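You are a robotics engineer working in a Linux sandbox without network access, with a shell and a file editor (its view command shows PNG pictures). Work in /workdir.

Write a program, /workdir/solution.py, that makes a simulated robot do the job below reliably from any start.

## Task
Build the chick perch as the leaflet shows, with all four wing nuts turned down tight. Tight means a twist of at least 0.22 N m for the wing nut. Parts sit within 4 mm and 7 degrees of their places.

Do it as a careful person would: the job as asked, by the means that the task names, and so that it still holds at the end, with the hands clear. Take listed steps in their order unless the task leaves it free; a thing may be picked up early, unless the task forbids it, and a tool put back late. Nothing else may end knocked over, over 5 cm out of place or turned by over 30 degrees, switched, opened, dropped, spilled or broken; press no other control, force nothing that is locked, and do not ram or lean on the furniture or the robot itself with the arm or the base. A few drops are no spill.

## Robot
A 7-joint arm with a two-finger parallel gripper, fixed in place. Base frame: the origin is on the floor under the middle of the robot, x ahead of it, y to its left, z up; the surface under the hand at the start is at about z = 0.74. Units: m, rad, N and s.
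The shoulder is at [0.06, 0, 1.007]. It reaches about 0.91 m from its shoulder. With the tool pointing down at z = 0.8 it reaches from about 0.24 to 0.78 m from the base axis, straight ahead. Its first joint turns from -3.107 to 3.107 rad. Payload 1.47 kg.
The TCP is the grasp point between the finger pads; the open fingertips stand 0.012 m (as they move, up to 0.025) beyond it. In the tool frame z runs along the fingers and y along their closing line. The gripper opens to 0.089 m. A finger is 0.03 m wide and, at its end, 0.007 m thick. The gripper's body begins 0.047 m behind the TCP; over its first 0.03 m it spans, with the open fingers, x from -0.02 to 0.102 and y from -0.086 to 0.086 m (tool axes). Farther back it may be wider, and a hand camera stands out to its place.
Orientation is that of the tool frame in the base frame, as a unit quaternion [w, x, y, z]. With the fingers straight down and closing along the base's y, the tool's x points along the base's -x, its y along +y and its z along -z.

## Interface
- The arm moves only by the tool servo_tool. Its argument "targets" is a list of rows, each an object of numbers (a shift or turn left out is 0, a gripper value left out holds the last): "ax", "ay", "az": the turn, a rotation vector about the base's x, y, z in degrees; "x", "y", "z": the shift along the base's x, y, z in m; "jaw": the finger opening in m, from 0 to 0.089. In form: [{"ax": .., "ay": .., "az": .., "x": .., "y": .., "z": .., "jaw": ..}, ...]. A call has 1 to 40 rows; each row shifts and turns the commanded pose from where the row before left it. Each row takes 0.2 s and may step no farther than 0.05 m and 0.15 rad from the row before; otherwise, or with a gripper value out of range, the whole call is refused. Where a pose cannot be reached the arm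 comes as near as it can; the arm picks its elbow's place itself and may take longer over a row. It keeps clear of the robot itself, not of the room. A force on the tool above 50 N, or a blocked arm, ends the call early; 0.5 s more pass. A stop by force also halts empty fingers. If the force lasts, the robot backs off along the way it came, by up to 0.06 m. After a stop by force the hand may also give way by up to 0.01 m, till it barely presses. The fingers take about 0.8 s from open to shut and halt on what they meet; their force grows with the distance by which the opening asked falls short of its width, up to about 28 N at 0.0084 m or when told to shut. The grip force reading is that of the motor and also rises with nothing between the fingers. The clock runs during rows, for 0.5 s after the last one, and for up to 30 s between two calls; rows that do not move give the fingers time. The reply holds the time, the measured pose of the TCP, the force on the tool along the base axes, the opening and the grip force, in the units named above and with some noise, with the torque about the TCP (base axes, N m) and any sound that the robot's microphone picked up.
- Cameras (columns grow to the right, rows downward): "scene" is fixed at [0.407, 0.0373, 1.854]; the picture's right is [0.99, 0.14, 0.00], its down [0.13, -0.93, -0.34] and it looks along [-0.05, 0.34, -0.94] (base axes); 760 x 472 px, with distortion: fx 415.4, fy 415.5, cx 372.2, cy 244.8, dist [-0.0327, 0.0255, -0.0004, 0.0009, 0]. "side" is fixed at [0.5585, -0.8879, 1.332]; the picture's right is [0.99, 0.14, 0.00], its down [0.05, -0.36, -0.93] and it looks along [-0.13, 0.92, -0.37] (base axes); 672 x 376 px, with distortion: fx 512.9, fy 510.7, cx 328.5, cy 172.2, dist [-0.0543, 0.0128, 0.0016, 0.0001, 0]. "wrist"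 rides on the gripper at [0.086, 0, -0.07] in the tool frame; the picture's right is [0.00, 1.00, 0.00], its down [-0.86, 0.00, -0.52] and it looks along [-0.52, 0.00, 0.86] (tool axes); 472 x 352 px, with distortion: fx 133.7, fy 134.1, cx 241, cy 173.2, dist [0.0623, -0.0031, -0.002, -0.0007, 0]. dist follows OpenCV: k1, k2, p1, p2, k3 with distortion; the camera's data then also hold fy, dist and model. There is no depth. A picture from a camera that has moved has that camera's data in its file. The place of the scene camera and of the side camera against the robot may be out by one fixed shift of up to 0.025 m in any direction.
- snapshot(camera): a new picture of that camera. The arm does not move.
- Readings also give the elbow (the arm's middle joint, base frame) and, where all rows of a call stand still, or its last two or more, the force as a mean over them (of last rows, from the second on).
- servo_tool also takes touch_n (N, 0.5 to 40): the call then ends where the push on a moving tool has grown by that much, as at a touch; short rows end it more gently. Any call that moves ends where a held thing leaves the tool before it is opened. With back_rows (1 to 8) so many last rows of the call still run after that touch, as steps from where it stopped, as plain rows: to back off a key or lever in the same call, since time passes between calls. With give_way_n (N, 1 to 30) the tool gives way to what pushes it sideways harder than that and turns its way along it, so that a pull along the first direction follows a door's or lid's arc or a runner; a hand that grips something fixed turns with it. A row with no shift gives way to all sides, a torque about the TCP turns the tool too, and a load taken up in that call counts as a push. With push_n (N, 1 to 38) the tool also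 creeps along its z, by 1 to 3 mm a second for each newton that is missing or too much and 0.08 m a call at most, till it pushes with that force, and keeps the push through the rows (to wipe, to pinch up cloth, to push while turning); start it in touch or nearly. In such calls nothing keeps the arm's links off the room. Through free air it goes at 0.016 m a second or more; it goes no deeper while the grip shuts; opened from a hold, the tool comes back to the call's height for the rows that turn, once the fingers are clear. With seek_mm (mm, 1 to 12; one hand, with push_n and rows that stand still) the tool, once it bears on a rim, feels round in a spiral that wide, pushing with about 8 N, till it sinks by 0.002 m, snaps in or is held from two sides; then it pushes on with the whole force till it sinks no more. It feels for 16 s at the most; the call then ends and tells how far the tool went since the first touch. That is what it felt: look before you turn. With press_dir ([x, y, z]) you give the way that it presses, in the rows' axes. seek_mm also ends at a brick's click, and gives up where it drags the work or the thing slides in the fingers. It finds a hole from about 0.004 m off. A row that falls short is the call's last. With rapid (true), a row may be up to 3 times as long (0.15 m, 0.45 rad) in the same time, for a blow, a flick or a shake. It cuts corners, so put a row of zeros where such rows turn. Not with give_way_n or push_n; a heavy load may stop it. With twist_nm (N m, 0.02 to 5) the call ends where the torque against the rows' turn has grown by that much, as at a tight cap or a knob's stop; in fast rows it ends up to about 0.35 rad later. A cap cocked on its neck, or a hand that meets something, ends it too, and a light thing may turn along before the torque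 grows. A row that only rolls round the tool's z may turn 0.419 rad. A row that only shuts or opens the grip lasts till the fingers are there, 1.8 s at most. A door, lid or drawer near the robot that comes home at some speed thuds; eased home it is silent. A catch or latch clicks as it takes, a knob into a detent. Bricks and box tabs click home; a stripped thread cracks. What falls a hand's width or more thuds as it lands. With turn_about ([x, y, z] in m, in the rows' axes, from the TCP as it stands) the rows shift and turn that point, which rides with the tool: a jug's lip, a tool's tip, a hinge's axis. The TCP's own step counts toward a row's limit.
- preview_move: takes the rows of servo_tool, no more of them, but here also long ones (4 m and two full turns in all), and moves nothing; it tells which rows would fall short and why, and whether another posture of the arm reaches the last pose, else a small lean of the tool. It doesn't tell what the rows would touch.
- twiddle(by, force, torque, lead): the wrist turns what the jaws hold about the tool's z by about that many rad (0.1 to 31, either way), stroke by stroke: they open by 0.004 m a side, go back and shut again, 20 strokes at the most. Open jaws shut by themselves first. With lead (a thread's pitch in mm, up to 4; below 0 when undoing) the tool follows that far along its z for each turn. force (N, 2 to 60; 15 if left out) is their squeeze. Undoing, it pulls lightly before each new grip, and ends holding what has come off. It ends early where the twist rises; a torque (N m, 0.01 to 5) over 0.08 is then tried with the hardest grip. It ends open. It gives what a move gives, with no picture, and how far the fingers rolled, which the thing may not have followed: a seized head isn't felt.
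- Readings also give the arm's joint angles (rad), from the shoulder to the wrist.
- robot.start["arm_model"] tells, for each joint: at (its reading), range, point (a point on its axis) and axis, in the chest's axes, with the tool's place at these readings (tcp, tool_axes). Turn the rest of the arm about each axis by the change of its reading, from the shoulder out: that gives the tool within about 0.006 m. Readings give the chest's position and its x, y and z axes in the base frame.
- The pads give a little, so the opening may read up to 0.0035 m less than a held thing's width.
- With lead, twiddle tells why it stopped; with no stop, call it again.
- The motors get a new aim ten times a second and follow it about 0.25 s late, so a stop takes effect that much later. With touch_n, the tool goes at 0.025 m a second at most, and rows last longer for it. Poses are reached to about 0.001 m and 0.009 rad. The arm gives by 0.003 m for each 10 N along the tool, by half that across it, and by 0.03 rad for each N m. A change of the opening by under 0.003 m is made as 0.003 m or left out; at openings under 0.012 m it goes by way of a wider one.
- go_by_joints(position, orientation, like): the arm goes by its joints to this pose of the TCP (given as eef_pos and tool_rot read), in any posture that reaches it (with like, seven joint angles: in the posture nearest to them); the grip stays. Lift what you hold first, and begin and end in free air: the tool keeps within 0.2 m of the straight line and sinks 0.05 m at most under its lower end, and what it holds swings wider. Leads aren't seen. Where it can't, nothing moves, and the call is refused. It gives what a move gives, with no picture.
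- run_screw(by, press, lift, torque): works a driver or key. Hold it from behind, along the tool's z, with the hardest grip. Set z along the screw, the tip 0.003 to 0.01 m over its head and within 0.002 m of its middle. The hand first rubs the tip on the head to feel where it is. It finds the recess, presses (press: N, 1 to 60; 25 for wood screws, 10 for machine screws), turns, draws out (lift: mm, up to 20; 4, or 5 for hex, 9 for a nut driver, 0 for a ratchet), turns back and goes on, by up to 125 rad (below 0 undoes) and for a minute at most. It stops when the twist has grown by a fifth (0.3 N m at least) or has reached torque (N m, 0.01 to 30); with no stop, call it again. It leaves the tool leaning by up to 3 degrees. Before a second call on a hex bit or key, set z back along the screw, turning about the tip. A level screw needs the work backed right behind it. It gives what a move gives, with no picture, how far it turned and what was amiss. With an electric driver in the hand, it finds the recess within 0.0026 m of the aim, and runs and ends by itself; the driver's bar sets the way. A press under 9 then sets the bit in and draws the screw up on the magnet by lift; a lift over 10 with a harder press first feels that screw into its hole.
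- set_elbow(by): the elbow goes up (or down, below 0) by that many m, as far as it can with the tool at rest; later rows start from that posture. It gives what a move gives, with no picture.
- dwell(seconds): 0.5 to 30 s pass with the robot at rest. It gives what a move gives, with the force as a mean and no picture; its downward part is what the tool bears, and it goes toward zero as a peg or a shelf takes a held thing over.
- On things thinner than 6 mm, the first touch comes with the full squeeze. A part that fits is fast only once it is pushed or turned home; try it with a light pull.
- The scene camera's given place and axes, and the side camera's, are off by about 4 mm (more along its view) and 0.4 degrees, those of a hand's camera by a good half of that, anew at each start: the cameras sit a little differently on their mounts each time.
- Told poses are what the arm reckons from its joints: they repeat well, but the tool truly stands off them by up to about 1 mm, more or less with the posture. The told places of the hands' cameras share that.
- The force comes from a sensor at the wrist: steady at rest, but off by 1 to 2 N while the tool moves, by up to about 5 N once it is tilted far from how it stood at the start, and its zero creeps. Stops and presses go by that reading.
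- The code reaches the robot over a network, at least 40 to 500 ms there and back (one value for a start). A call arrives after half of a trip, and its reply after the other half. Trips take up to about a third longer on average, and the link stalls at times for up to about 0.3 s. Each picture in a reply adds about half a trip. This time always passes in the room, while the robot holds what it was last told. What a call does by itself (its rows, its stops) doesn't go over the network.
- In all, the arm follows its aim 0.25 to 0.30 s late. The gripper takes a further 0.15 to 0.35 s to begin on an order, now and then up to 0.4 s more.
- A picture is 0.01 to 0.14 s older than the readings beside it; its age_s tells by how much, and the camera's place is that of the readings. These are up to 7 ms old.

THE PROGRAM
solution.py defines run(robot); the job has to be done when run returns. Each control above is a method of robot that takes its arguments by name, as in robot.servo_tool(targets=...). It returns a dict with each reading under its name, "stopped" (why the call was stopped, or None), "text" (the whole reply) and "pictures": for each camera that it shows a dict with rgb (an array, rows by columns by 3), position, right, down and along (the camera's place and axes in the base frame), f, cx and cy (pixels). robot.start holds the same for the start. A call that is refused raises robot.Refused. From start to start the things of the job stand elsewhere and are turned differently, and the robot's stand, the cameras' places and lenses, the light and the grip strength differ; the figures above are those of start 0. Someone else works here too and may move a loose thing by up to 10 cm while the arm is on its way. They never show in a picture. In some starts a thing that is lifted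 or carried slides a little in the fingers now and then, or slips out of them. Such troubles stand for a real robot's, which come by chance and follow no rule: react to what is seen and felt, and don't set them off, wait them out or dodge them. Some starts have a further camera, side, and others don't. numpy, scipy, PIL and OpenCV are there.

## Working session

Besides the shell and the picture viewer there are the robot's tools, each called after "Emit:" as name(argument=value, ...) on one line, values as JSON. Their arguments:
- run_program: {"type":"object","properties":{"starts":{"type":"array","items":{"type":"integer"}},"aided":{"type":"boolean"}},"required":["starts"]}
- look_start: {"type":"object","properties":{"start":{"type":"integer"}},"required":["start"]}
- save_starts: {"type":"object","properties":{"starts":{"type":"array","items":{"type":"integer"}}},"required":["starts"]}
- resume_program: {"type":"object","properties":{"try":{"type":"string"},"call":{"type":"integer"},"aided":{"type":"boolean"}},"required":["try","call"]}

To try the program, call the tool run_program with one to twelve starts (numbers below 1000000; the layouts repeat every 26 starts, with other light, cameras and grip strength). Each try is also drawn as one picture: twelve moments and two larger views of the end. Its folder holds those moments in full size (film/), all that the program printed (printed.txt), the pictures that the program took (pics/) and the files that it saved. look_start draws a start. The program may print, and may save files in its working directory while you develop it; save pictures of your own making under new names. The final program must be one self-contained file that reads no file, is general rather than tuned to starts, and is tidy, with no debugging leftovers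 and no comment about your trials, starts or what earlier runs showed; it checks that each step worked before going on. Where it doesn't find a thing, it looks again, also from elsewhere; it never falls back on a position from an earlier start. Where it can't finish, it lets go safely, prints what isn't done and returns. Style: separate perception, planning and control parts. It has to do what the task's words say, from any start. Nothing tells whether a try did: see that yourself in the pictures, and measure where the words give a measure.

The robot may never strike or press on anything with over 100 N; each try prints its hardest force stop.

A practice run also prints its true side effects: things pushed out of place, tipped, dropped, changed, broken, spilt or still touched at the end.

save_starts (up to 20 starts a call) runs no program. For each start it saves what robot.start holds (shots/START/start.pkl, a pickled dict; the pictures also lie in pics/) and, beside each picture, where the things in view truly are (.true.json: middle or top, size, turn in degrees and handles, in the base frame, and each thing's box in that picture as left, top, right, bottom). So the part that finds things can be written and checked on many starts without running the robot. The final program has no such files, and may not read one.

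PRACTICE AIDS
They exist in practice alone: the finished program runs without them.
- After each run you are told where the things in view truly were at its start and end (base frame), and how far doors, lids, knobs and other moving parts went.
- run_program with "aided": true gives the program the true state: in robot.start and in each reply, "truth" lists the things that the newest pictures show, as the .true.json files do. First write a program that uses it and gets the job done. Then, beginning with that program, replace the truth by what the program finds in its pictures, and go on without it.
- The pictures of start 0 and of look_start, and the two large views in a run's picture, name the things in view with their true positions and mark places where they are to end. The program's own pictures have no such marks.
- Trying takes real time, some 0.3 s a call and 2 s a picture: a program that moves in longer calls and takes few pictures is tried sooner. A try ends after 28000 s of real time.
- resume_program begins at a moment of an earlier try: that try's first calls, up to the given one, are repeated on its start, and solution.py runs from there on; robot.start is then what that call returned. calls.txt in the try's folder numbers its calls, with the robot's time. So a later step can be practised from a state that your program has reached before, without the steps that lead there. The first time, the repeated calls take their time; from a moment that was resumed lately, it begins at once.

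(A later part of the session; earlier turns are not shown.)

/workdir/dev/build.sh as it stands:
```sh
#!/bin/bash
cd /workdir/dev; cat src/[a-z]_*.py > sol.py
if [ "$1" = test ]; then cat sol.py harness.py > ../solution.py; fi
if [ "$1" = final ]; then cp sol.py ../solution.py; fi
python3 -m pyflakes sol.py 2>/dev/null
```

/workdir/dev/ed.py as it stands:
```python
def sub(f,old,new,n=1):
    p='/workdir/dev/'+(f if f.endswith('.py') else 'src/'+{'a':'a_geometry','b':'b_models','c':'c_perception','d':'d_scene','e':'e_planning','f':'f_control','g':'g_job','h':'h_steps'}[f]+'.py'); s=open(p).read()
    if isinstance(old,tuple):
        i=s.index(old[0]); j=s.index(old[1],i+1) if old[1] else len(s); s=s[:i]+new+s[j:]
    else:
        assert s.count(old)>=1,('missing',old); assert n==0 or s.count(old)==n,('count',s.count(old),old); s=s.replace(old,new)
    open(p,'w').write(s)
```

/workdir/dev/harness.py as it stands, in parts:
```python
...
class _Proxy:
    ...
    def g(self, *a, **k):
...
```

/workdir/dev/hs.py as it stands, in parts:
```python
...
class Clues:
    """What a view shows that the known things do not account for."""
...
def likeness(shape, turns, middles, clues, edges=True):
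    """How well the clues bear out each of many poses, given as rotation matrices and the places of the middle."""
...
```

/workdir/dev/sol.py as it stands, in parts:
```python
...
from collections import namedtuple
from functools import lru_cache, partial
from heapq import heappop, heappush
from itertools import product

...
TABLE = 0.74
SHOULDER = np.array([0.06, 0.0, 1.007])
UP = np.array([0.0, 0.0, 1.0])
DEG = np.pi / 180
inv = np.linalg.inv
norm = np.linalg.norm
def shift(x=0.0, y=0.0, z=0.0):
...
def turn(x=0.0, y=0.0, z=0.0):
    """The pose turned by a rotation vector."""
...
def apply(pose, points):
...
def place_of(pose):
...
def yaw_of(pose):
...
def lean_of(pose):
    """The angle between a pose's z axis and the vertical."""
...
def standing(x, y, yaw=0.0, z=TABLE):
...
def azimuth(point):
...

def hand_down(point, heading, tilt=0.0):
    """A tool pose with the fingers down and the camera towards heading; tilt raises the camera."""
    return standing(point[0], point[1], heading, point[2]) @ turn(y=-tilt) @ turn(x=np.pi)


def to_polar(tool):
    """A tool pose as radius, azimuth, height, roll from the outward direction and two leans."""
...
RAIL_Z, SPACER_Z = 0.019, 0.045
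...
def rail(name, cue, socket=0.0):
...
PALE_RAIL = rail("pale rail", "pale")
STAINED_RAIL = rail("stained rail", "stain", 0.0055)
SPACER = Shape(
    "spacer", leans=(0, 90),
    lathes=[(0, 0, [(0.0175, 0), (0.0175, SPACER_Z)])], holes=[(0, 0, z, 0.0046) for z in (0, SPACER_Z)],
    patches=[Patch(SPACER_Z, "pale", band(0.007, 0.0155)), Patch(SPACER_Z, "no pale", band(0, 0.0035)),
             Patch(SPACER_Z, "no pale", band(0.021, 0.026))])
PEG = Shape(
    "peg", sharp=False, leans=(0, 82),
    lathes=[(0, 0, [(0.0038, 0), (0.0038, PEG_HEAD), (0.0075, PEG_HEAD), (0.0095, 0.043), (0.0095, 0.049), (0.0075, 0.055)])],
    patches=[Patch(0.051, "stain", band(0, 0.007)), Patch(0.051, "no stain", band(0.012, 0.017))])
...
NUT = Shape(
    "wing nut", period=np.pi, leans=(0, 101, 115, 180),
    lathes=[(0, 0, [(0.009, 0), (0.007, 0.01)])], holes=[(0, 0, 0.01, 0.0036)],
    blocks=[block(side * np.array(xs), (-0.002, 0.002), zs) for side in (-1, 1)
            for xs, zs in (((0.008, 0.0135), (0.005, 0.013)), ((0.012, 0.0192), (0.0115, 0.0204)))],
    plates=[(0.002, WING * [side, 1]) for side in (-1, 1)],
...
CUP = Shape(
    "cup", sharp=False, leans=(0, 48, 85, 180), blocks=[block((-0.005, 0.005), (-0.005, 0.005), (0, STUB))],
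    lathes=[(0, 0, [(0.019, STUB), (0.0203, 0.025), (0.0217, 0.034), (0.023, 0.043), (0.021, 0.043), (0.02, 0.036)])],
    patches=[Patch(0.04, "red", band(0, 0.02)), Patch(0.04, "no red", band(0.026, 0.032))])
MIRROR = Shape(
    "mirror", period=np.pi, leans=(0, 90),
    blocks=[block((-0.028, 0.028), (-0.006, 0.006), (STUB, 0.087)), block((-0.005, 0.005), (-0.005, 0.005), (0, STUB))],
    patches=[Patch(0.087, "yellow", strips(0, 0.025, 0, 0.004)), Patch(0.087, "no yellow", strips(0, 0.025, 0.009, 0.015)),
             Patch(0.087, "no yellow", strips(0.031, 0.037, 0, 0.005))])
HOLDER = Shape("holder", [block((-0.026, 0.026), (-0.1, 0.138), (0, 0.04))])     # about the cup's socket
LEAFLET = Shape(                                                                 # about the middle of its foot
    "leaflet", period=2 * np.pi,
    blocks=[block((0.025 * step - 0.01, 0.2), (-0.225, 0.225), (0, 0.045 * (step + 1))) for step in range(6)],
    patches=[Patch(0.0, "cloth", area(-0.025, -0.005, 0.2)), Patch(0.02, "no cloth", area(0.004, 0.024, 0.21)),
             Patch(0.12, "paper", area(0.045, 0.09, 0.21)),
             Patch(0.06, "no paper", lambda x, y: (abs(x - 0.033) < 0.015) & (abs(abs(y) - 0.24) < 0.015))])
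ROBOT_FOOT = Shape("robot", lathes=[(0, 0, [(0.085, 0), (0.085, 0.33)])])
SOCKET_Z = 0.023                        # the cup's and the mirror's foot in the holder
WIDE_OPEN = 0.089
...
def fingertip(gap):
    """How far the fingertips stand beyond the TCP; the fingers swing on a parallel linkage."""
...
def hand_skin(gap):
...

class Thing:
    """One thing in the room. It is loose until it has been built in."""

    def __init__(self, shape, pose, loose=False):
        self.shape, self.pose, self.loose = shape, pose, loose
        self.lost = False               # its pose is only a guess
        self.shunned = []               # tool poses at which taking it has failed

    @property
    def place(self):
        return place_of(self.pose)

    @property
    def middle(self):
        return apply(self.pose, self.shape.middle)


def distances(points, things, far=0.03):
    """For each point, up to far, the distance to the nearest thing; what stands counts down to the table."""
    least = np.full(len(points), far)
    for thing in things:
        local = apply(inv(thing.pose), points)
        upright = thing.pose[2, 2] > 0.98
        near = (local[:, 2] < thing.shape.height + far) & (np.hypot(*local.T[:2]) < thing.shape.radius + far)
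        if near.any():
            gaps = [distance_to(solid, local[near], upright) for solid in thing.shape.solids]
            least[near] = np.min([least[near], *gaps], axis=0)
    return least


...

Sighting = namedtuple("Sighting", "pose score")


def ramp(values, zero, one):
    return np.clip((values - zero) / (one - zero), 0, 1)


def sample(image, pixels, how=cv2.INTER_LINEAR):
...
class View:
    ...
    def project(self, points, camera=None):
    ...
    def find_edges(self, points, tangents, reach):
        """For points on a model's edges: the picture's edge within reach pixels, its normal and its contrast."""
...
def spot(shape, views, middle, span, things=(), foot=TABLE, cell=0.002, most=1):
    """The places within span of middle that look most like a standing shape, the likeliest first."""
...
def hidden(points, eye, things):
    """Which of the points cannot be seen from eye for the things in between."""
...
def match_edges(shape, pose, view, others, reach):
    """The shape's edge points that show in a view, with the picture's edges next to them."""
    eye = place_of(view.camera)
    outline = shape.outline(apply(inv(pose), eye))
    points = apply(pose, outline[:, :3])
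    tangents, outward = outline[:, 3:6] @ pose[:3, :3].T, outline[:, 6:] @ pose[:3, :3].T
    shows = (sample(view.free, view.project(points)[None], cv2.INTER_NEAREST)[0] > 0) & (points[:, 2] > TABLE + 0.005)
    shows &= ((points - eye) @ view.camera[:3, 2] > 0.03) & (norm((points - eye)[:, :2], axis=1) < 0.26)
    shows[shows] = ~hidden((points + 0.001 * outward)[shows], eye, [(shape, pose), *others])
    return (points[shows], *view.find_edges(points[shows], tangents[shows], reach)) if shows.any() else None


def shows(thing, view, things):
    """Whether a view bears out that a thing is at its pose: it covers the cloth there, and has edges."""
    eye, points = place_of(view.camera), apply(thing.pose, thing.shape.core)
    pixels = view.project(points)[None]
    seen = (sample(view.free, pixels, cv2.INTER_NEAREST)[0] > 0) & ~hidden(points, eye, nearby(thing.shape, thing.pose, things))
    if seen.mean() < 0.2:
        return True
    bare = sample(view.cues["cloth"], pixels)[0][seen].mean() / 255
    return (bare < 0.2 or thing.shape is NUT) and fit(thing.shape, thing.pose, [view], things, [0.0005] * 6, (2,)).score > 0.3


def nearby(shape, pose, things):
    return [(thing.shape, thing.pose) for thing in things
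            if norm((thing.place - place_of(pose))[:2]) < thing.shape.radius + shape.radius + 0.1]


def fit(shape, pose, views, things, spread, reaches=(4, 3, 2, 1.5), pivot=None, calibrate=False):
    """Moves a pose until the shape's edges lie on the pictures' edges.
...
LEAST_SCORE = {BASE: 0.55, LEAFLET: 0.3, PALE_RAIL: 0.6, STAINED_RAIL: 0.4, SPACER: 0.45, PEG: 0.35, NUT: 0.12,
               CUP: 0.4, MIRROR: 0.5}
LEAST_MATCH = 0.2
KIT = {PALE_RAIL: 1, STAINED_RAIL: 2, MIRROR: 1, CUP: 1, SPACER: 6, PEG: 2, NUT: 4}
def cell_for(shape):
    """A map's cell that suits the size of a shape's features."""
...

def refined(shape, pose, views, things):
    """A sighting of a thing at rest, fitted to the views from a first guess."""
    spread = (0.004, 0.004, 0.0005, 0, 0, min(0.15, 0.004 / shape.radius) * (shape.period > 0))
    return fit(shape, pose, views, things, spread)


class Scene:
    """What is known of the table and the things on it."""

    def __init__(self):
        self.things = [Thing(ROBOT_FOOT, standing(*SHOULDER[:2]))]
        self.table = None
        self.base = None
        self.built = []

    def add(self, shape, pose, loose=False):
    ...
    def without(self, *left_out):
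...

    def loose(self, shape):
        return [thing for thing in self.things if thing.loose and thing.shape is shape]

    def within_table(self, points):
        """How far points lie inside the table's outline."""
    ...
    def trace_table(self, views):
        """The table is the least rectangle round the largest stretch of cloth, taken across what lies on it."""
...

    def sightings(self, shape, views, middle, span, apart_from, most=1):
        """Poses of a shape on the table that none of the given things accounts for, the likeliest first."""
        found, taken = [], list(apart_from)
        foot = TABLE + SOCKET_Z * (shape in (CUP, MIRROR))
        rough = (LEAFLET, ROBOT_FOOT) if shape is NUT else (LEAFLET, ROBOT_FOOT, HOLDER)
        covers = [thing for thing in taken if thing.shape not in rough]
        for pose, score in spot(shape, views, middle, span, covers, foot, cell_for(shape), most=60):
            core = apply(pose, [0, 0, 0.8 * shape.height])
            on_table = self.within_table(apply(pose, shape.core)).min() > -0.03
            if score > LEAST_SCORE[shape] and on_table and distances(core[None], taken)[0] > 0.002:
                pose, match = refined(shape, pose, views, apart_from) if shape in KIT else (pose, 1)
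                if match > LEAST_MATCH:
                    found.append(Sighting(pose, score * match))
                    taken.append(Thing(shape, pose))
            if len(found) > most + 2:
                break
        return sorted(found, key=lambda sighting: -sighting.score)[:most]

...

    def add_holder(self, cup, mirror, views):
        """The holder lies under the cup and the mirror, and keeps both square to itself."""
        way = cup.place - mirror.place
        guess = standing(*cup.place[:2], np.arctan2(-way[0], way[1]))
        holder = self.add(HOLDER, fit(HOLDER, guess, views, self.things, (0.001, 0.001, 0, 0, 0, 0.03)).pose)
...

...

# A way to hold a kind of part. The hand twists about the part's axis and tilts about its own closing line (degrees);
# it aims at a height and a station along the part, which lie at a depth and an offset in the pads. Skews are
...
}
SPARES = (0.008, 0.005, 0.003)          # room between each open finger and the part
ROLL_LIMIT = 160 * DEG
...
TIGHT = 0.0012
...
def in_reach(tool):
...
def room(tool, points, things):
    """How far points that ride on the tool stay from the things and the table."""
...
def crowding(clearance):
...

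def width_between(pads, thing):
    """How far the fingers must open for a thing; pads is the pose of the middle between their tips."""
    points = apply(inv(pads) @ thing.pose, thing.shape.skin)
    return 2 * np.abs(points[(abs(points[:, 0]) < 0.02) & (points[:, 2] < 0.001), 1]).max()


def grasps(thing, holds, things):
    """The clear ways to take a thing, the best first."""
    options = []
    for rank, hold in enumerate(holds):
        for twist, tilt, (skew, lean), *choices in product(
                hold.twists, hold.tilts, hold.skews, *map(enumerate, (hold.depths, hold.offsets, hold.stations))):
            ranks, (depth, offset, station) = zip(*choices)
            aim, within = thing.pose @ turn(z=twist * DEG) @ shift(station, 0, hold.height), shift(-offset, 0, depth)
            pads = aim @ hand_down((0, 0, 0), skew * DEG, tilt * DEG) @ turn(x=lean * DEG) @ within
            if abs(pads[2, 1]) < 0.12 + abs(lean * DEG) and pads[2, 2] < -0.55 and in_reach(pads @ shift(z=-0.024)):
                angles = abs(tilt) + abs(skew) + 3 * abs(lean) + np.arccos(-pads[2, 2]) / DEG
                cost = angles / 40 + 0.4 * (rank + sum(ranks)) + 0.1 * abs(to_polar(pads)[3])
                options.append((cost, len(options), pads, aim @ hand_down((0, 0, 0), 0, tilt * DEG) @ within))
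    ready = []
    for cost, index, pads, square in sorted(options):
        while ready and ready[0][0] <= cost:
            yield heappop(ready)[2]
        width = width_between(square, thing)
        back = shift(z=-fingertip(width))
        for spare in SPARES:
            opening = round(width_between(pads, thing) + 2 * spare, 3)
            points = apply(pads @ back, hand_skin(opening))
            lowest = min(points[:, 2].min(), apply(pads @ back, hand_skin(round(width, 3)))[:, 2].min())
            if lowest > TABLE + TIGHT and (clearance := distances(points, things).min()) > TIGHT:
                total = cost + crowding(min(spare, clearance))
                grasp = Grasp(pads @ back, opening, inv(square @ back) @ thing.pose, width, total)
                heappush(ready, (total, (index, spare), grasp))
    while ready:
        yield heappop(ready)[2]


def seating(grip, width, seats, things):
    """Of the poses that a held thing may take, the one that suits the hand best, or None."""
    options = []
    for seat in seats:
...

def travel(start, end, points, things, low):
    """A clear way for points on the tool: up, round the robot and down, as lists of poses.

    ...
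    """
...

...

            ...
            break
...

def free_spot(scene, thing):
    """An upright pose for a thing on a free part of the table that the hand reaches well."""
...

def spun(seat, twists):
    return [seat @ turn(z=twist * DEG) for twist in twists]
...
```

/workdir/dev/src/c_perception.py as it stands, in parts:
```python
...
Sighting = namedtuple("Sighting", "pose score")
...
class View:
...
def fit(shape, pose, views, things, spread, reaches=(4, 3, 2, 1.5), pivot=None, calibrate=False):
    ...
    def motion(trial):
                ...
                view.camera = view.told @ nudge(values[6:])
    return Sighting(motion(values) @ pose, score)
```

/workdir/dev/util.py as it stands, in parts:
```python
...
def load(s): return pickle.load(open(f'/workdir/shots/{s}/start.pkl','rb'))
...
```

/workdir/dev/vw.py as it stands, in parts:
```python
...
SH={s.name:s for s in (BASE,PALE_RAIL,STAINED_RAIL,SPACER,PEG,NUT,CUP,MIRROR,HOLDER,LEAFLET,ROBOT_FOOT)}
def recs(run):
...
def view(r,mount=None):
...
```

```bash
cd /workdir/dev; python3 sm.py 02[134]; cat d5.py | head -60; cat t6.py | head -40
```

```text
021_start6 S157/0 pale34/1 peg50/3 peg41/1 sp38/1 sp37/1 sp26/1 sp42/3 sp34/3 sp38/3 rail33/1 rail349/57! rail36/0 nut84/1 nut87/4 nut87/1 nut77/1 plug214/75! plug100/35 plug31/0
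023_start1 S52/0 pale17/1 peg17/1 peg24/4 sp15/1 sp15/1 sp11/1 sp12/1 sp13/1 sp11/1 rail19/1 rail16/1 nut32/1 nut29/1 nut4/0! nut5/0! nut44/2 nut45/2 plug14/1 plug15/1
023_start20 S39/0 pale8/2! pale2/0! pale2/0! pale2/0! pale2/0! pale3/0!
024_start132 S45/0 pale15/1 peg18/1 peg17/0 sp14/0 sp14/1 sp12/1 sp12/1 sp13/1 sp13/1 rail4/0! rail180/53! rail18/1 rail18/1 nut32/1 nut43/3 nut43/3 nut45/3 plug14/1 plug16/0
024_start133 S41/0 pale14/1 peg20/1 peg18/0 sp14/1 sp8/0! sp16/2 sp13/1 sp29/6 sp15/1 sp2/0! sp1/0! sp1/0! sp1/0! sp1/0! sp2/0!
024_start134 S41/0 pale13/1 peg18/1 peg44/11 sp18/1 sp16/1 sp16/2 sp16/3 sp15/1 sp13/1 rail17/1 rail36/5 nut29/1 nut29/1 nut30/1 nut44/4! nut4/0! nut1/0! nut1/0! nut1/0! nut2/0!
024_start135 S47/0 pale0/0! pale0/0! pale0/0! pale0/0! pale0/0! pale1/0!
024_start137 S43/0 pale0/0! pale0/0! pale0/0! pale0/0! pale0/0! pale1/0!
024_start138 S46/0 pale11/1 peg18/1 peg21/1 sp14/0 sp14/0 sp12/1 sp12/1 sp31/7 sp14/1 rail17/1 rail18/0 nut8/1! nut32/1 nut32/1 nut31/1 nut45/3 plug14/1 plug20/3
024_start143 S45/0 pale15/1 peg20/1 peg47/11 sp11/0! sp17/0 sp15/0 sp14/1 sp14/1 sp12/1 sp2/0! sp1/0! sp1/0! sp1/0! sp1/0! sp2/0!
024_start150 S52/0 pale13/1 peg9/2! peg20/1 peg19/1 sp21/1 sp13/0 sp13/2 sp12/1 sp13/1 sp12/1 rail17/1 rail18/0 nut31/1 nut32/1 nut30/1 nut45/2 plug12/1 plug25/4
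# upright nut fit accuracy on stored close views
from vw import *
E=[];S=[];H=[]
for run in ['024_start132','024_start134','024_start138','024_start150','023_start1']:
    R=recs(run)
    for i,r in enumerate(R[:-1]):
        ts=[t for t in (r['truth'] or []) if t['name']=='wing nut' and t['tilt']<3]
        if r['held'] and r['held'][0]=='wing nut':
            v=view(r); p=r['tool']@r['held'][1]; t=[t for t in ts if norm(t['centre']-apply(p,NUT.middle))<.01]
            if t:
                q,s=fit(NUT,p,[v],[],(0.0005,0.0002,0.003,0,0,0),(5,3,2,1.5),pivot=v.tool); H.append([(apply(q,NUT.middle)-t[0]['centre'])[2]*1e3,s])
            continue
        for t in ts:
            if t['centre'][2]<.76 and norm(np.array(t['centre'])[:2]-r['tool'][:2,3])<.004 and not r['held']:
                V=[view(R[i-1]),view(r)]; p=standing(*t['centre'][:2],t['yaw']*DEG)@nudge([.001,-.001,0,0,0,.05])
                q,s=refined(NUT,p,V,[]); E.append([*(apply(inv(standing(*t['centre'][:2],t['yaw']*DEG)),place_of(q))*1e3),(yaw_of(q)/DEG-t['yaw']+90)%180-90,s])
E=np.array(E);H=np.array(H); print(len(E),E.mean(0).round(2),E.std(0).round(2),E[:,-1].min().round(2)); print('held',len(H),H.mean(0).round(2),H.std(0).round(2))
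from vw import *
ims=[]
for run in sys.argv[2:]:
    R=recs(run)
    for i,r in enumerate(R):
        if r['held'] and r['held'][0]==sys.argv[1]:
            S=SH[sys.argv[1]]; v=view(r); p=r['tool']@r['held'][1]; c=apply(p,[0,0,S.height/2]); v.image=255*(v.image/255)**.6/1.3
            im=crop(v,c,70,3,None); t=[t for t in r['truth'] if t['name'].endswith(sys.argv[1])]; t=min(t,key=lambda t:norm(t['centre']-c)) if t else dict(tilt='?')
            e=edges(S,p,v)
            for u in v.project(e[::2]): cv2.circle(im,tuple(((u-v.project(c)+35)*3).round().astype(int)),0,(255,0,255),-1)
            cv2.putText(im,'%s/%d t%s'%(run[-3:],i,t['tilt']),(2,14),0,.5,(255,255,255)); ims.append(im)
save('a',grid(ims[:28],7))
```

```bash
cd /workdir/dev; cp -r src src_bak3; cat hs.py >> src/c_perception.py; python3 - <<'EOF'
from ed import sub
import re
p='src/c_perception.py'; s=open(p).read(); s=s.replace("    return Sighting(motion(values) @ pose, score)\n\n\n\nPLAIN","    return Sighting(motion(values) @ pose, score)\n\n\nPLAIN"); open(p,'w').write(s)

sub('a','''def hand_down(point''','''def outward(point):
    """The level direction away from the robot at a point."""
    return turn(z=azimuth(point))[:3, 0]


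def hand_down(point''')
sub('b',('class Thing:','def distances'),'''class Thing:
    """One thing in the room. It is loose until it has been built in."""

    def __init__(self, shape, pose, loose=False):
        self.shape, self.pose, self.loose = shape, pose, loose
        self.lost = False               # its pose is only a guess
        self.astray = False             # it has been lost at some time, or has not gone to its seat
        self.tries = 0                  # how often it has been chosen
        self.shunned = []               # tool poses at which taking it has failed

    @property
    def place(self):
        return place_of(self.pose)

    @property
    def middle(self):
        return apply(self.pose, self.shape.middle)

    @property
    def top(self):
        return apply(self.pose, self.shape.skin)[:, 2].max()

    def lose(self):
        self.lost = self.astray = True


''')
sub('b','''STAINED_RAIL = rail("stained rail", "stain", 0.0055)
''','''STAINED_RAIL = rail("stained rail", "stain", 0.0055)
RAILS = (PALE_RAIL, STAINED_RAIL)
''')
EOF
grep -n "outward" src/*.py | grep -v "^src/b" 
```

```text
src/a_geometry.py:94:def outward(point):
src/a_geometry.py:105:    """A tool pose as radius, azimuth, height, roll from the outward direction and two leans."""
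src/c_perception.py:189:    tangents, outward = outline[:, 3:6] @ pose[:3, :3].T, outline[:, 6:] @ pose[:3, :3].T
src/c_perception.py:192:    shows[shows] = ~hidden((points + 0.001 * outward)[shows], eye, [(shape, pose), *others])
```

```bash
cd /workdir/dev; python3 - <<'EOF'
from ed import sub
sub('a','def outward(point):','def away_at(point):')
sub('c',('def shows(thing','def nearby'),'''def bare_share(thing, view, things):
    """How much of a thing's place shows the bare cloth in a view, and how much of the place is in sight."""
    eye, points = place_of(view.camera), apply(thing.pose, thing.shape.core)
    pixels = view.project(points)[None]
    seen = (sample(view.free, pixels, cv2.INTER_NEAREST)[0] > 0) & ((points - eye) @ view.camera[:3, 2] > 0.03)
    seen &= ~hidden(points, eye, nearby(thing.shape, thing.pose, things))
    return (sample(view.cues["cloth"], pixels)[0] * seen).sum() / 255 / max(seen.sum(), 1), seen.mean()


def shows(thing, view, things):
    """Whether a view bears out that a thing is at its pose: it covers the cloth there, and has edges."""
    bare, seen = bare_share(thing, view, things)
    edges = fit(thing.shape, thing.pose, [view], things, [0.0005] * 6, (2,)).score
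    return seen < 0.2 or (bare < 0.2 or thing.shape is NUT) and edges > LEAST_MATCH


''')
sub('c','''Sighting = namedtuple("Sighting", "pose score")
''','''Sighting = namedtuple("Sighting", "pose score")
LEAST_MATCH = 0.2                       # the share of its outline that a thing must show


def best_of(sightings):
    return max(sightings, key=lambda sighting: sighting.score)
''')
sub('c','''    shows = (sample(view.free, view.project(points)[None], cv2.INTER_NEAREST)[0] > 0) & (points[:, 2] > TABLE + 0.005)
    shows &= ((points - eye) @ view.camera[:3, 2] > 0.03) & (norm((points - eye)[:, :2], axis=1) < 0.26)
    shows[shows] = ~hidden((points + 0.001 * outward)[shows], eye, [(shape, pose), *others])
    return (points[shows], *view.find_edges(points[shows], tangents[shows], reach)) if shows.any() else None
''','''    seen = (sample(view.free, view.project(points)[None], cv2.INTER_NEAREST)[0] > 0) & (points[:, 2] > TABLE + 0.005)
    seen &= ((points - eye) @ view.camera[:3, 2] > 0.03) & (norm((points - eye)[:, :2], axis=1) < 0.26)
    seen[seen] = ~hidden((points + 0.001 * outward)[seen], eye, [(shape, pose), *others])
    return (points[seen], *view.find_edges(points[seen], tangents[seen], reach)) if seen.any() else None
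''')

sub('d',('LEAST_MATCH = 0.2','KIT ='),'')
sub('d',('def refined(','class Scene'),'''def slid(shape, pose):
    """First guesses for a fit. A rail shows little of where it lies along itself, so it gets several."""
    return [pose @ shift(along) for along in (np.linspace(-0.018, 0.018, 9) if shape in RAILS else [0.0])]


def is_upright(shape, pose):
    return lean_of(pose) * max(shape.radius, shape.height) < 0.002


def plainest(shape, pose):
    """Of the poses in which a thing looks the same, the one that is simplest to plan with."""
    pose = pose @ shift(*shape.middle)
    (x, y, z), away = place_of(pose), away_at(place_of(pose))
    if shape in (SPACER, *RAILS) and pose[:3, 2] @ (UP - 0.2 * away) < 0:
        pose = pose @ turn(x=np.pi)
    if is_upright(shape, pose):
        pose = standing(x, y, yaw_of(pose), z)
    elif shape.period == 0:
        level = np.cross(UP, pose[:3, 2] - 0.001 * away)
        pose = standing(x, y, np.arctan2(level[1], level[0]), z) @ turn(x=lean_of(pose))
    return pose @ shift(*-shape.middle)


def refined(shape, pose, views, things):
    """A sighting of a thing at rest, fitted to the views from a first guess."""
    twist = min(0.15, 0.004 / shape.radius)
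    if is_upright(shape, pose):
        return fit(shape, pose, views, things, (0.004, 0.004, 0.0005, 0, 0, twist * (shape.period > 0)))
    return fit(shape, pose, views, things, (0.003, 0.003, 0.0007, 0.03, 0.03, twist),
               pivot=shift(*apply(pose, shape.middle)))


''')
sub('d','''    def loose(self, shape):''','''    def known(self, *left_out):
        return [thing for thing in self.without(*left_out) if not thing.lost]

    def loose(self, shape):''')
sub('d',('    def sightings(','    def add_holder'),'''    def sightings(self, shape, views, middle, span, apart_from, foot=TABLE, most=1):
        """Poses of an upright shape that none of the given things accounts for, the likeliest first."""
        found, taken = [], list(apart_from)
        rough = (LEAFLET, ROBOT_FOOT) if shape is NUT else (LEAFLET, ROBOT_FOOT, HOLDER)
        covers = [thing for thing in taken if thing.shape not in rough]
        for pose, score in spot(shape, views, middle, span, covers, foot, cell_for(shape), most=60):
            core = apply(pose, [0, 0, 0.8 * shape.height])
            on_table = self.within_table(apply(pose, shape.core)).min() > -0.03
            if score > LEAST_SCORE[shape] and on_table and distances(core[None], taken)[0] > 0.002:
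                pose, match = refined(shape, pose, views, apart_from) if shape in KIT else (pose, 1)
                if match > LEAST_MATCH:
                    found.append(Sighting(pose, score * match))
                    taken.append(Thing(shape, pose))
            if len(found) > most + 2:
                break
        return sorted(found, key=lambda sighting: -sighting.score)[:most]

    def take_stock(self, views):
        """Finds the parts of the kit; those that do not show count as lost."""
        for shape, count in KIT.items():
            middle, span = self.middle, 0.7
            if shape is CUP and self.loose(MIRROR):
                middle, span = self.loose(MIRROR)[0].place, 0.1
            for pose, _ in self.sightings(shape, views, middle, span, self.things, feet_of(shape)[-1], count):
                self.add(shape, pose, loose=True)
            if shape is CUP and self.loose(CUP) and self.loose(MIRROR):
                self.add_holder(self.loose(CUP)[0], self.loose(MIRROR)[0], views)
        for shape, count in KIT.items():
            for _ in range(count - len(self.loose(shape))):
                self.add(shape, standing(*self.middle[:2], z=TABLE - shape.height), loose=True).lose()

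    def check(self, thing, view):
        """Brings a loose thing's pose up to date from a close view; if it is not there, it is lost."""
        shape, others = thing.shape, self.known(thing)
        found = is_upright(shape, thing.pose) and self.sightings(shape, [view], thing.place, 0.02, others, thing.place[2])
        if found:
            twist = yaw_of(found[0].pose) - yaw_of(thing.pose)
            twist = (twist + shape.period / 2) % shape.period - shape.period / 2 if shape.period else 0.0
            thing.pose = shift(*place_of(found[0].pose) - thing.place) @ thing.pose @ turn(z=twist)
        elif thing.astray:
            thing.pose = refined(shape, thing.pose, [view], others).pose
        if not (found or thing.astray and shows(thing, view, others)):
            thing.lose()

    def gone_from(self, view):
        """The loose things near the camera at whose places a view shows nothing but the cloth."""
        gone = []
        for thing in self.known():
            if thing.loose and norm((thing.place - place_of(view.camera))[:2]) < 0.16:
                bare, seen = bare_share(thing, view, self.known(thing))
                if seen > 0.5 and bare > (0.92 if thing.shape is NUT else 0.7):
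                    gone.append(thing)
        return gone

    def search(self, thing, views, point, span=0.22):
        """The best sighting of a lost thing near a point, however it may lie."""
        shape, others = thing.shape, self.known(thing)
        clues = [Clues(view, others, self.within_table) for view in views]
        found = [search(shape, clues, others, point, span)]
        for foot in feet_of(shape):
            for pose, _ in self.sightings(shape, views, point, span, others, foot):
                score = likeness(shape, pose[None, :3, :3], apply(pose, shape.middle)[None], clues)[0]
                found.append(Sighting(pose, 1.2 * score))
        pose, score = best_of(found)
        pose = best_of(refined(shape, guess, views, others) for guess in slid(shape, plainest(shape, pose))).pose
        return Sighting(plainest(shape, pose), score)

''')
sub('d','''def slid(shape''','''def feet_of(shape):
    """The heights at which a loose part may stand: on the table and, for some, in the holder."""
    return (TABLE, TABLE + SOCKET_Z) if shape in (CUP, MIRROR) else (TABLE,)


def slid(shape''')
EOF
./build.sh; cat d3.py | head -50
```

```text
from d1 import *
ims=[]; W=int(sys.argv[2])
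for run,k,s,at,RR,things,sc,t in cases():
    if t and (s.name==sys.argv[1] or '%s/%d'%(run[9:],k) in sys.argv[1].split(',')):
        row=[]
        V=sorted([view(r) for r in RR],key=lambda v:norm(place_of(v.camera)-t['centre']))
        V=[v for v in V if sample(v.free,v.project(np.array([[t['centre']]])),0)[0,0]]
        for v in V[:2]:
            su=Clues(v,things,sc.within_table); S=max(1,160//W)
            a=crop(v,t['centre'],W,S); v.image=np.dstack([su.layers[...,1]*196]*3); row+=[a,crop(v,t['centre'],W,S)]
        while len(row)<4: row.append(row[0]*0)
        im=np.hstack(row); cv2.putText(im,'%s/%d t%s'%(run[9:],k,t['tilt']),(2,14),0,.5,(255,0,255)); ims.append(im)
save('a',grid(ims[:16],2))
```

```bash
cd /workdir/dev; python3 - <<'EOF'
from ed import sub
sub('e',('# A way to hold','SPARES ='),'''# A way to hold a kind of part. The hand comes from the part's top, or from so far round to its side; it twists about
# that direction and tilts about its own closing line (degrees). It aims at a height and a station along the part,
# which lie at a depth and an offset in the pads. Skews are further twists and leans that the closing pads straighten
# out. Earlier entries are better.
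Hold = namedtuple("Hold", "height twists tilts depths offsets stations skews sides",
                  defaults=[(0.0,), (0.0,), ((0, 0),), (0,)])
Grasp = namedtuple("Grasp", "tool opening grip width cost")

ALL_ROUND, ALONG, ACROSS = tuple(range(0, 360, 15)), (0, 180), (90, 270)
TILTS = (0, 15, -15, 30, -30, 42)
STEEP_TILTS = (-45, -38, -52, -60, 45, -75, 75, -90, 90, -105, 105)
OVERTURNED_TILTS = (135, -135, 150, -150, 165, -165, 180, 120, -120)
SKEWS = tuple((twist, lean) for lean in (0, 12, -12, 24, -24) for twist in (0, 20, -20))
RAIL_HOLD = Hold(0.011, ALONG, (0, 12, -12, 24), (0.008, 0.005, 0.002), stations=(0.03, 0.0, -0.03))
RAIL_STATIONS = (0.0, -0.05, 0.05, -0.09, 0.09, -0.12, 0.12)
HOLDS = {                               # good for building a part in
    PALE_RAIL: [RAIL_HOLD],
    STAINED_RAIL: [RAIL_HOLD],
    SPACER: [Hold(0.033, ALL_ROUND, TILTS, (0.012, 0.005), (0.0, -0.006))],
    PEG: [Hold(0.046, ALL_ROUND, TILTS, (0.01, 0.005), (0.0, -0.006, 0.006))],
    NUT: [Hold(0.008, ALONG, (0,), (0.005,))],
    CUP: [Hold(0.037, ALL_ROUND, TILTS, (0.01, 0.006))],
    MIRROR: [Hold(0.074, ALONG, TILTS, (0.012,))],
}
ROUGH_HOLDS = {                         # good enough for moving a part to a better place, or standing it up
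    **dict.fromkeys(RAILS, [
        RAIL_HOLD._replace(stations=RAIL_STATIONS),
        Hold(RAIL_Z / 2, ALONG, (0, 15, -15), (-0.005, -0.009), stations=RAIL_STATIONS, sides=(90, -90))]),
    SPACER: [*HOLDS[SPACER],
             Hold(0.034, ACROSS, STEEP_TILTS, (0.012, 0.008, 0.005), (0.0, -0.006)),
             Hold(SPACER_Z / 2, ALONG, (*TILTS, -42), (0.008, 0.004), (0.0, -0.008, 0.008), skews=SKEWS[:3],
                  sides=(90, -90))],
    PEG: [*HOLDS[PEG],
          Hold(0.046, ACROSS, STEEP_TILTS, (0.006, 0.0045, 0.003), (0.0, -0.006, -0.011, 0.008)),
          Hold(0.018, ACROSS, (90, -90, 70, -70), (0.003,), (0.0, -0.008, 0.008))],
    NUT: [Hold(0.008, ALONG, TILTS, (0.005, 0.002), (0.0, -0.008, 0.008), skews=SKEWS[:3]),
          Hold(0.017, ALONG, (*TILTS, 55), (0.005,), (0.0, -0.009, 0.009), (-0.012, 0.012), SKEWS),
          Hold(0.016, ACROSS, (*TILTS, 55), (0.006, 0.003), (0.0, -0.008, 0.008), skews=SKEWS[:3]),
          Hold(0.014, ACROSS, STEEP_TILTS + OVERTURNED_TILTS, (0.004, 0.003), (0.0, -0.0125, 0.0125)),
          Hold(0.005, ALONG, (180, 160, -160), (0.005,), (0.0, -0.008, 0.008), skews=SKEWS[:3]),
          Hold(0.005, ALONG, (0, 20, -20), (0.003, 0.0), (0.0, -0.008, 0.008), sides=(100, -100))],
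    CUP: [*HOLDS[CUP],
          Hold(0.033, ACROSS, STEEP_TILTS + OVERTURNED_TILTS, (0.01, 0.006), (0.0, -0.006, 0.006)),
          Hold(0.03, ALL_ROUND, (180, 160, -160), (0.01, 0.006))],
    MIRROR: [*HOLDS[MIRROR],
             Hold(0.06, ACROSS, STEEP_TILTS, (0.004, 0.0025), (0.0, -0.011, 0.011)),
             Hold(0.03, ACROSS, STEEP_TILTS, (0.004, 0.0025), (0.0, -0.011, 0.011)),
             Hold(0.05, ALONG, (90, -90, 70, -70), (0.0, -0.01))],
}
RIGHTING = 46                           # degrees of lean from which a part that is let go comes to stand by itself
RELEASES = {                            # the leans at which a part may be let go on the table
    **dict.fromkeys(RAILS, (0, 20, 45, 90)),
    SPACER: (0, 20, 90), PEG: (0, 82), NUT: (0, 15, 30, 38, 101, 180), CUP: (0, 48, 85, 100, 180), MIRROR: (0, 90),
}
''')
sub('e',('def width_between','def travel'),'''def width_between(pads, thing):
    """How far the fingers must open for a thing; pads is the pose of the middle between their tips."""
    points = apply(inv(pads) @ thing.pose, thing.shape.skin)
    return 2 * np.abs(points[(abs(points[:, 0]) < 0.02) & (points[:, 2] < 0.001), 1]).max(initial=0.0)


def way_out(tool):
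    """The steepest direction in which open fingers come off what is between them."""
    way = UP - tool[2, 1] * tool[:3, 1]
    return way / norm(way)


def postures(thing, holds):
    """Cost and pose of the pads for each way of holding that the arm reaches, and their pose once they have closed."""
    for rank, hold in enumerate(holds):
        for side, twist, tilt, (skew, lean), *choices in product(
                hold.sides, hold.twists, hold.tilts, hold.skews,
                *map(enumerate, (hold.depths, hold.offsets, hold.stations))):
            ranks, (depth, offset, station) = zip(*choices)
            aim = thing.pose @ shift(z=hold.height) @ turn(x=side * DEG) @ turn(z=twist * DEG) @ shift(station)
            within = shift(-offset, 0, depth)
            pads = aim @ hand_down((0, 0, 0), skew * DEG, tilt * DEG) @ turn(x=lean * DEG) @ within
            if abs(pads[2, 1]) < 0.6 and pads[2, 2] < -0.55 and in_reach(pads @ shift(z=-0.024)):
                angles = min(abs(tilt), 45) + abs(skew) + 2 * abs(lean) + np.arccos(-pads[2, 2]) / DEG
                cost = angles / 40 + 2 * abs(pads[2, 1]) + 0.4 * (rank + sum(ranks)) + 0.1 * abs(to_polar(pads)[3])
                yield cost, pads, aim @ hand_down((0, 0, 0), 0, tilt * DEG) @ within


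def grasps(thing, holds, things):
    """The clear ways to take a thing that have not failed yet, the best first."""
    ready = []
    for index, (cost, pads, square) in enumerate(sorted(postures(thing, holds), key=lambda posture: posture[0])):
        while ready and ready[0][0] <= cost:
            yield heappop(ready)[2]
        width = round(width_between(square, thing), 4)
        back = shift(z=-fingertip(width))
        tool = pads @ back
        if any(norm(tool - failed) < 0.3 for failed in thing.shunned) or room(tool, hand_skin(round(width, 3)), []) < TIGHT:
            continue
        stages = (0.0,) if abs(tool[2, 1]) < 0.12 else (0.0, 0.015, 0.03)
        for spare in SPARES:
            opening = round(width_between(pads, thing) + 2 * spare, 3)
            points = np.vstack([apply(tool, hand_skin(min(opening, WIDE_OPEN))) + out * way_out(tool) for out in stages])
            if opening <= WIDE_OPEN and points[:, 2].min() > TABLE + TIGHT and (clearance := distances(points, things).min()) > TIGHT:
                total = cost + crowding(min(spare, clearance))
                grasp = Grasp(tool, opening, inv(square @ back) @ thing.pose, width, total)
                heappush(ready, (total, (index, spare), grasp))
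    while ready:
        yield heappop(ready)[2]


def seating(grip, width, seats, things):
    """Of the poses that a held thing may take, the one that suits the hand best, or None."""
    options = []
    for seat in seats:
        tool = seat @ inv(grip)
        if tool[2, 2] < -0.55 and in_reach(tool) and in_reach(shift(z=0.06) @ tool):
            points = apply(tool, hand_skin(min(round(width + 2 * SPARES[1], 3), WIDE_OPEN)))
            if points[:, 2].min() > TABLE and (clearance := distances(points, things).min()) > TIGHT:
                options.append((crowding(clearance / 2) + 0.1 * abs(to_polar(tool)[3]), len(options), seat))
    return min(options)[2] if options else None


def transfer(options, seats, things):
    """The first of the grasps from which their thing can also be put onto one of the seats, or None."""
    tried = set()
    for grasp in options:
        kind = tuple(np.round(grasp.grip[:3, 2:] if len(seats) > 4 else grasp.grip[:3], 3).ravel())
        if kind not in tried and seating(grasp.grip, grasp.width, seats, things) is not None:
            return grasp
        tried.add(kind)
    return None


def direct_grasp(thing, seats, things):
    """The best grasp for building a thing in as it stands, or None."""
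    if thing.lost or lean_of(thing.pose) > (4 if thing.shape is not PEG else 35) * DEG:
        return None
    return transfer(grasps(thing, HOLDS[thing.shape], things), seats, things)


def resting_poses(shape, spot):
    """For each lean at which a thing may be let go, the most upright first, its poses on a spot of the table.

    One that stays lying gets its top towards the robot, from where it is the easiest to stand up.
    """
    for lean in RELEASES[shape]:
        poses = []
        for twist, side in product(ALONG if shape in RAILS else ALL_ROUND, {lean, -lean}):
            pose = spot @ turn(z=twist * DEG) @ turn(x=side * DEG) @ shift(*-shape.middle)
            if shape in RAILS or lean < RIGHTING or pose[:3, 2] @ away_at(place_of(spot)) < 0.05:
                poses.append(shift(z=TABLE - apply(pose, shape.skin)[:, 2].min()) @ pose)
        yield poses


def rough_grasp(thing, spot, things):
    """The grasp with which a thing can be left the most upright on a spot, or None."""
    choices = list(resting_poses(thing.shape, spot))
    for seats, options in zip(choices, tee(grasps(thing, ROUGH_HOLDS[thing.shape], things), len(choices))):
        if (grasp := transfer(options, seats, things)) is not None:
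            return grasp
    return None


''')
sub('a','from itertools import product','from itertools import product, tee')
sub('a','from functools','from contextlib import suppress\nfrom functools')
sub('e',('def free_spot','def spun'),'''def hunting_grounds(scene, start, spacing=0.26):
    """Points to search round for a lost thing: where it was, and then all over the table, the nearest first."""
    frame, half = scene.table
    steps = [((np.arange(count) + 0.5) / count * 2 - 1) * size for size in half for count in [round(2 * size / spacing)]]
    points = [apply(frame, [x, y, 0]) for x, y in product(*steps)]
    return [start, *sorted((point for point in points if norm((point - SHOULDER)[:2]) < 0.9),
                           key=lambda point: norm(point - start))]


def free_spot(scene, thing):
    """An upright pose for a thing on a free part of the table that the hand reaches well."""
    spots = [standing(*SHOULDER[:2], bearing) @ standing(radius, 0, twist, 0)
             for radius, bearing, twist in product(np.arange(0.34, 0.63, 0.02), np.arange(-1.4, 2.8, 0.04), (0, 0.8, -0.8))]
    spine = np.linspace(-1, 1, 9)[:, None] * [thing.shape.radius, 0, 0]
    spots = [pose for pose in spots if scene.within_table(apply(pose, spine)).min() > 0.06]
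    clear = distances(np.vstack([apply(pose, spine) for pose in spots]), scene.without(thing), 0.09)
    places = np.array([place_of(pose) for pose in spots])
    bother = 0.02 * norm(places - thing.place, axis=1) + 0.06 * abs(norm((places - SHOULDER)[:, :2], axis=1) - 0.48)
    return spots[np.argmax(clear.reshape(len(spots), -1).min(1) - bother)]


''')
EOF
./build.sh; cat > d6.py <<'EOF'
# hunts + regrasp planning on the drop data
from vw import *
import time,os
NAMES = {'spacer': 'round spacer', 'peg': 'wooden peg', 'cup': 'treat cup', 'mirror': 'small mirror'}
def cases(runs=('025_start2','025_start9','025_start13','025_start18','025_start23')):
    for run in runs:
        R=recs(run); D=pickle.load(open(f'/workdir/runs/{run}/drops.pkl','rb'))
        sc=Scene(); sc.trace_table([view(r) for r in R[:6]])
        for k,(name,at,n0,n1) in enumerate(D):
            things=[Thing(SH[n],p,l) for n,p,l in R[n0]['things']]
            s=SH[name]; tr={}
            for r in R[n0:n1]:
                for t in r['truth']:
                    if t['name']==NAMES.get(name,name) and all(norm(apply(o.pose,[0,0,o.shape.height/2])-t['centre'])>0.006 for o in things if o.shape is s): tr[tuple(t['centre'])]=t
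            t=min(tr.values(),key=lambda t:norm(np.array(t['centre'])[:2]-place_of(at)[:2])) if tr else None
            sc.things=things
            yield run,k,s,at,R[n0:n1],things,sc,t
if __name__=='__main__':
    out=[]
    for run,k,s,at,RR,things,sc,t in cases():
        if not t: continue
        th=sc.add(s,at,True); th.lose(); V=[view(r) for r in RR]
        p,score=sc.search(th,V,apply(at,s.middle)); th.pose=p; th.lost=False
        e=(th.middle-t['centre'])*1e3
        v=min(V,key=lambda v:norm(place_of(v.camera)-th.middle)+(1-bare_share(th,v,sc.known(th))[1])*.2)
        ed=fit(s,p,[v],sc.known(th),[0.0005]*6,(2,)).score
        print('%s/%d %s sc %.2f e %.0f z %.0f t %s>%.0f bare %.2f edges %.2f'%(run[9:],k,s.name[:6],score,norm(e),t['centre'][2]*1e3-740,t['tilt'],lean_of(p)/DEG,bare_share(th,v,sc.known(th))[0],ed),flush=True)
        out.append((run[9:]+'/%d'%k,s.name,p,norm(e),[(o.shape.name,o.pose,o.loose) for o in sc.without(th)],sc.table))
    pickle.dump(out,open('found.pkl','wb'))
EOF
time python3 d6.py > d6.out; sort -k2,2 -k8n d6.out | awk '{print $1,$2,$(NF-10),"e"$(NF-8),"z"$(NF-6),$(NF-4),"b"$(NF-2),"ed"$NF}' | column -c 200
```

```text
real	3m40.224s
user	6m9.984s
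sys	0m1.334s
bash: column: command not found
```

```bash
cd /workdir/dev; sort -k2,2 -s d6.out | awk '{printf "%s %s %s e%s z%s %s b%s ed%s | ", $1,substr($2,1,4),$(NF-10),$(NF-8),$(NF-6),$(NF-4),$(NF-2),$NF; if(NR%3==0)print ""}'
```

```text
2/3 cup 0.42 e21 z21 85>48 b0.04 ed0.22 | 9/5 cup 0.61 e2 z59 0>0 b0.00 ed0.88 | 13/3 cup 0.56 e1 z56 48>48 b0.00 ed0.63 | 
18/3 cup 0.65 e3 z59 0>0 b0.00 ed0.88 | 23/6 cup 0.45 e2 z58 48>48 b0.00 ed0.75 | 2/0 mirr 0.52 e1 z6 90>91 b0.00 ed0.65 | 
9/6 mirr 0.54 e1 z46 90>90 b0.00 ed0.75 | 13/6 mirr 0.41 e1 z6 90>89 b0.00 ed0.76 | 18/10 mirr 0.47 e3 z17 90>91 b0.07 ed0.80 | 
23/10 mirr 0.32 e3 z50 89>89 b0.00 ed0.64 | 9/15 pale 0.14 e65 z47 0>89 b0.06 ed0.41 | 13/13 pale 0.84 e1 z9 0>0 b0.00 ed0.99 | 
23/12 pale 0.24 e89 z47 0>0 b0.01 ed0.52 | 2/8 peg 0.27 e89 z8 82>92 b0.00 ed0.47 | 9/0 peg 0.30 e2 z8 82>81 b0.00 ed0.85 | 
9/10 peg 0.55 e0 z8 82>81 b0.00 ed0.75 | 13/0 peg 0.37 e2 z42 98>100 b0.00 ed0.70 | 13/7 peg 0.37 e1 z8 82>82 b0.00 ed0.87 | 
18/0 peg 0.61 e1 z8 82>81 b0.00 ed0.88 | 18/4 peg 0.62 e1 z8 82>81 b0.00 ed0.89 | 23/5 peg 0.62 e2 z8 82>81 b0.00 ed0.94 | 
23/9 peg 0.60 e2 z8 82>82 b0.00 ed0.91 | 2/1 spac 0.63 e2 z18 90>91 b0.00 ed0.72 | 2/2 spac 0.32 e1 z60 0>0 b0.00 ed0.40 | 
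2/4 spac 0.62 e1 z18 90>90 b0.00 ed0.90 | 2/6 spac 0.53 e1 z18 90>90 b0.00 ed0.94 | 2/10 spac 0.67 e2 z22 0>0 b0.00 ed0.82 | 
9/1 spac 0.63 e0 z18 90>90 b0.00 ed0.93 | 9/2 spac 0.50 e1 z18 90>90 b0.00 ed0.76 | 9/4 spac 0.57 e1 z18 90>90 b0.00 ed0.96 | 
9/8 spac 0.56 e1 z22 0>0 b0.00 ed0.89 | 9/9 spac 0.23 e2 z55 91>89 b0.00 ed0.49 | 9/11 spac 0.54 e1 z18 90>90 b0.00 ed0.98 | 
13/1 spac 0.39 e1 z60 0>0 b0.00 ed0.66 | 13/2 spac 0.44 e1 z60 0>0 b0.00 ed0.30 | 13/4 spac 0.79 e1 z22 0>0 b0.00 ed0.73 | 
13/5 spac 0.63 e158 z18 90>0 b0.00 ed0.83 | 13/10 spac 0.73 e165 z18 90>0 b0.00 ed0.90 | 18/2 spac 0.66 e3 z22 0>0 b0.00 ed0.81 | 
18/5 spac 0.69 e2 z22 0>0 b0.00 ed0.98 | 18/7 spac 0.38 e2 z60 0>0 b0.00 ed0.80 | 18/8 spac 0.71 e3 z22 180>0 b0.00 ed0.65 | 
18/9 spac 0.40 e2 z60 0>0 b0.00 ed0.59 | 23/1 spac 0.59 e2 z18 90>89 b0.00 ed0.85 | 23/2 spac 0.57 e3 z22 0>0 b0.00 ed0.73 | 
23/3 spac 0.71 e3 z22 0>0 b0.00 ed0.81 | 23/4 spac 0.58 e2 z18 90>90 b0.00 ed0.70 | 23/7 spac 0.43 e2 z60 0>0 b0.00 ed0.53 | 
23/8 spac 0.29 e2 z56 90>90 b0.00 ed0.71 | 2/11 stai 0.40 e2 z45 173>8 b0.00 ed0.57 | 9/13 stai 0.26 e73 z47 0>0 b0.09 ed0.34 | 
9/14 stai 0.09 e172 z17 90>88 b0.44 ed0.60 | 13/11 stai 0.41 e1 z55 90>91 b0.00 ed0.63 | 13/12 stai 0.55 e2 z17 90>89 b0.00 ed0.72 | 
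18/11 stai 0.44 e3 z28 0>0 b0.00 ed0.72 | 23/11 stai 0.71 e3 z9 0>0 b0.00 ed0.56 | 2/5 wing 0.61 e215 z10 0>115 b0.23 ed0.60 | 
2/7 wing 0.62 e2 z6 115>102 b0.02 ed0.47 | 2/9 wing 0.50 e176 z7 101>101 b0.06 ed0.42 | 9/3 wing 0.52 e2 z48 0>0 b0.00 ed0.67 | 
9/7 wing 0.77 e2 z10 0>0 b0.12 ed0.75 | 9/12 wing 0.72 e168 z10 0>0 b0.15 ed0.80 | 13/8 wing 0.67 e1 z10 0>0 b0.17 ed0.74 | 
13/9 wing 0.59 e1 z7 101>101 b0.00 ed0.70 | 18/1 wing 0.34 e2 z10 0>0 b0.06 ed0.89 | 18/6 wing 0.57 e3 z7 101>101 b0.00 ed0.93 | 
23/0 wing 0.45 e2 z48 0>0 b0.00 ed0.80 | 
```

```bash
cd /workdir/dev; cat > d7.py <<'EOF'
# regrasp chains on found poses
from vw import *
import time
def chain(sc,th):
    out=[]
    for n in range(4):
        if is_upright(th.shape,th.pose) and (n or th.place[2]<TABLE+.003): return out+['UP']
        spot=free_spot(sc,th); g=rough_grasp(th,spot,sc.without(th))
        if g is None: return out+['NONE']
        seat=next(s for s in (seating(g.grip,g.width,P,sc.without(th)) for P in resting_poses(th.shape,spot)) if s is not None)
        l=lean_of(seat)/DEG; out.append('c%.1f w%.0f t%.0f>l%.0f'%(g.cost,g.width*1e3,np.arccos(min(1,-g.tool[2,2]))/DEG,l))
        th.pose=standing(*place_of(seat)[:2]) if l<RIGHTING else plainest(th.shape,seat)
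    return out+['LOOP']
if __name__=='__main__':
  for key,name,p,e,things,table in pickle.load(open('found.pkl','rb')):
    if len(sys.argv)>1 and name not in sys.argv[1].split(',') and key not in sys.argv[1].split(','): continue
    sc=Scene(); sc.table=table; sc.things=[Thing(SH[n],q,l) for n,q,l in things]; th=sc.add(SH[name],p,True)
    if is_upright(th.shape,p): continue
    t0=time.time(); l=lean_of(p)/DEG; z=th.middle[2]*1e3-740
    print(key,name[:6],'l%.0f z%.0f'%(l,z),*chain(sc,th),'%.0fs'%(time.time()-t0),flush=True)
EOF
time python3 d7.py | sort -k2,2 -s
```

```text
2/3 cup l48 z15 c1.3 w45 t18>l0 UP 0s
13/3 cup l48 z57 c3.2 w45 t32>l0 UP 2s
23/6 cup l48 z59 c1.2 w45 t6>l0 UP 0s
2/0 mirror l91 z6 c2.1 w56 t1>l90 c1.7 w56 t0>l90 c1.7 w56 t0>l90 c1.7 w56 t0>l90 LOOP 1s
9/6 mirror l90 z47 c3.7 w56 t38>l0 UP 0s
13/6 mirror l89 z6 NONE 0s
18/10 mirror l91 z19 NONE 0s
23/10 mirror l89 z50 c5.6 w56 t38>l0 UP 2s
9/15 pale r l89 z99 c0.5 w19 t1>l45 UP 1s
2/8 peg l92 z10 c4.2 w18 t40>l0 UP 0s
9/0 peg l81 z8 c3.2 w18 t29>l0 UP 0s
9/10 peg l81 z8 c3.3 w18 t29>l0 UP 0s
13/0 peg l100 z43 c4.4 w18 t48>l0 UP 1s
13/7 peg l82 z8 NONE 1s
18/0 peg l81 z9 c2.8 w18 t29>l0 UP 0s
18/4 peg l81 z9 c3.5 w18 t29>l0 UP 1s
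23/5 peg l81 z9 c2.9 w18 t29>l0 UP 0s
23/9 peg l82 z8 c3.3 w18 t30>l0 UP 0s
2/1 spacer l91 z18 c3.4 w34 t39>l0 UP 1s
2/4 spacer l90 z18 c1.5 w34 t0>l90 c3.3 w34 t38>l0 UP 2s
2/6 spacer l90 z18 c3.5 w34 t38>l0 UP 1s
9/1 spacer l90 z18 c1.7 w45 t0>l90 c3.2 w34 t52>l0 UP 1s
9/2 spacer l90 z19 c2.0 w45 t0>l90 c3.2 w34 t52>l0 UP 2s
9/4 spacer l90 z18 c2.3 w34 t15>l20 UP 1s
9/9 spacer l89 z57 c3.3 w34 t37>l0 UP 1s
9/11 spacer l90 z18 c3.1 w34 t45>l0 UP 1s
23/1 spacer l89 z18 c3.1 w34 t44>l0 UP 1s
23/4 spacer l90 z18 c2.1 w34 t15>l20 UP 1s
23/8 spacer l90 z56 c3.3 w34 t48>l0 UP 1s
2/11 staine l8 z45 c0.6 w34 t8>l0 UP 0s
9/14 staine l88 z18 c0.7 w19 t2>l45 UP 1s
13/11 staine l91 z55 c0.6 w19 t1>l45 UP 1s
13/12 staine l89 z17 c0.6 w19 t1>l45 UP 0s
2/5 wing n l115 z6 NONE 0s
2/7 wing n l102 z8 c3.3 w31 t2>l101 c4.1 w38 t49>l30 UP 1s
2/9 wing n l101 z8 c3.0 w38 t4>l101 c4.1 w38 t49>l30 UP 1s
13/9 wing n l101 z8 NONE 1s
18/6 wing n l101 z9 NONE 1s
real	0m30.146s
user	0m30.297s
sys	0m0.052s
```

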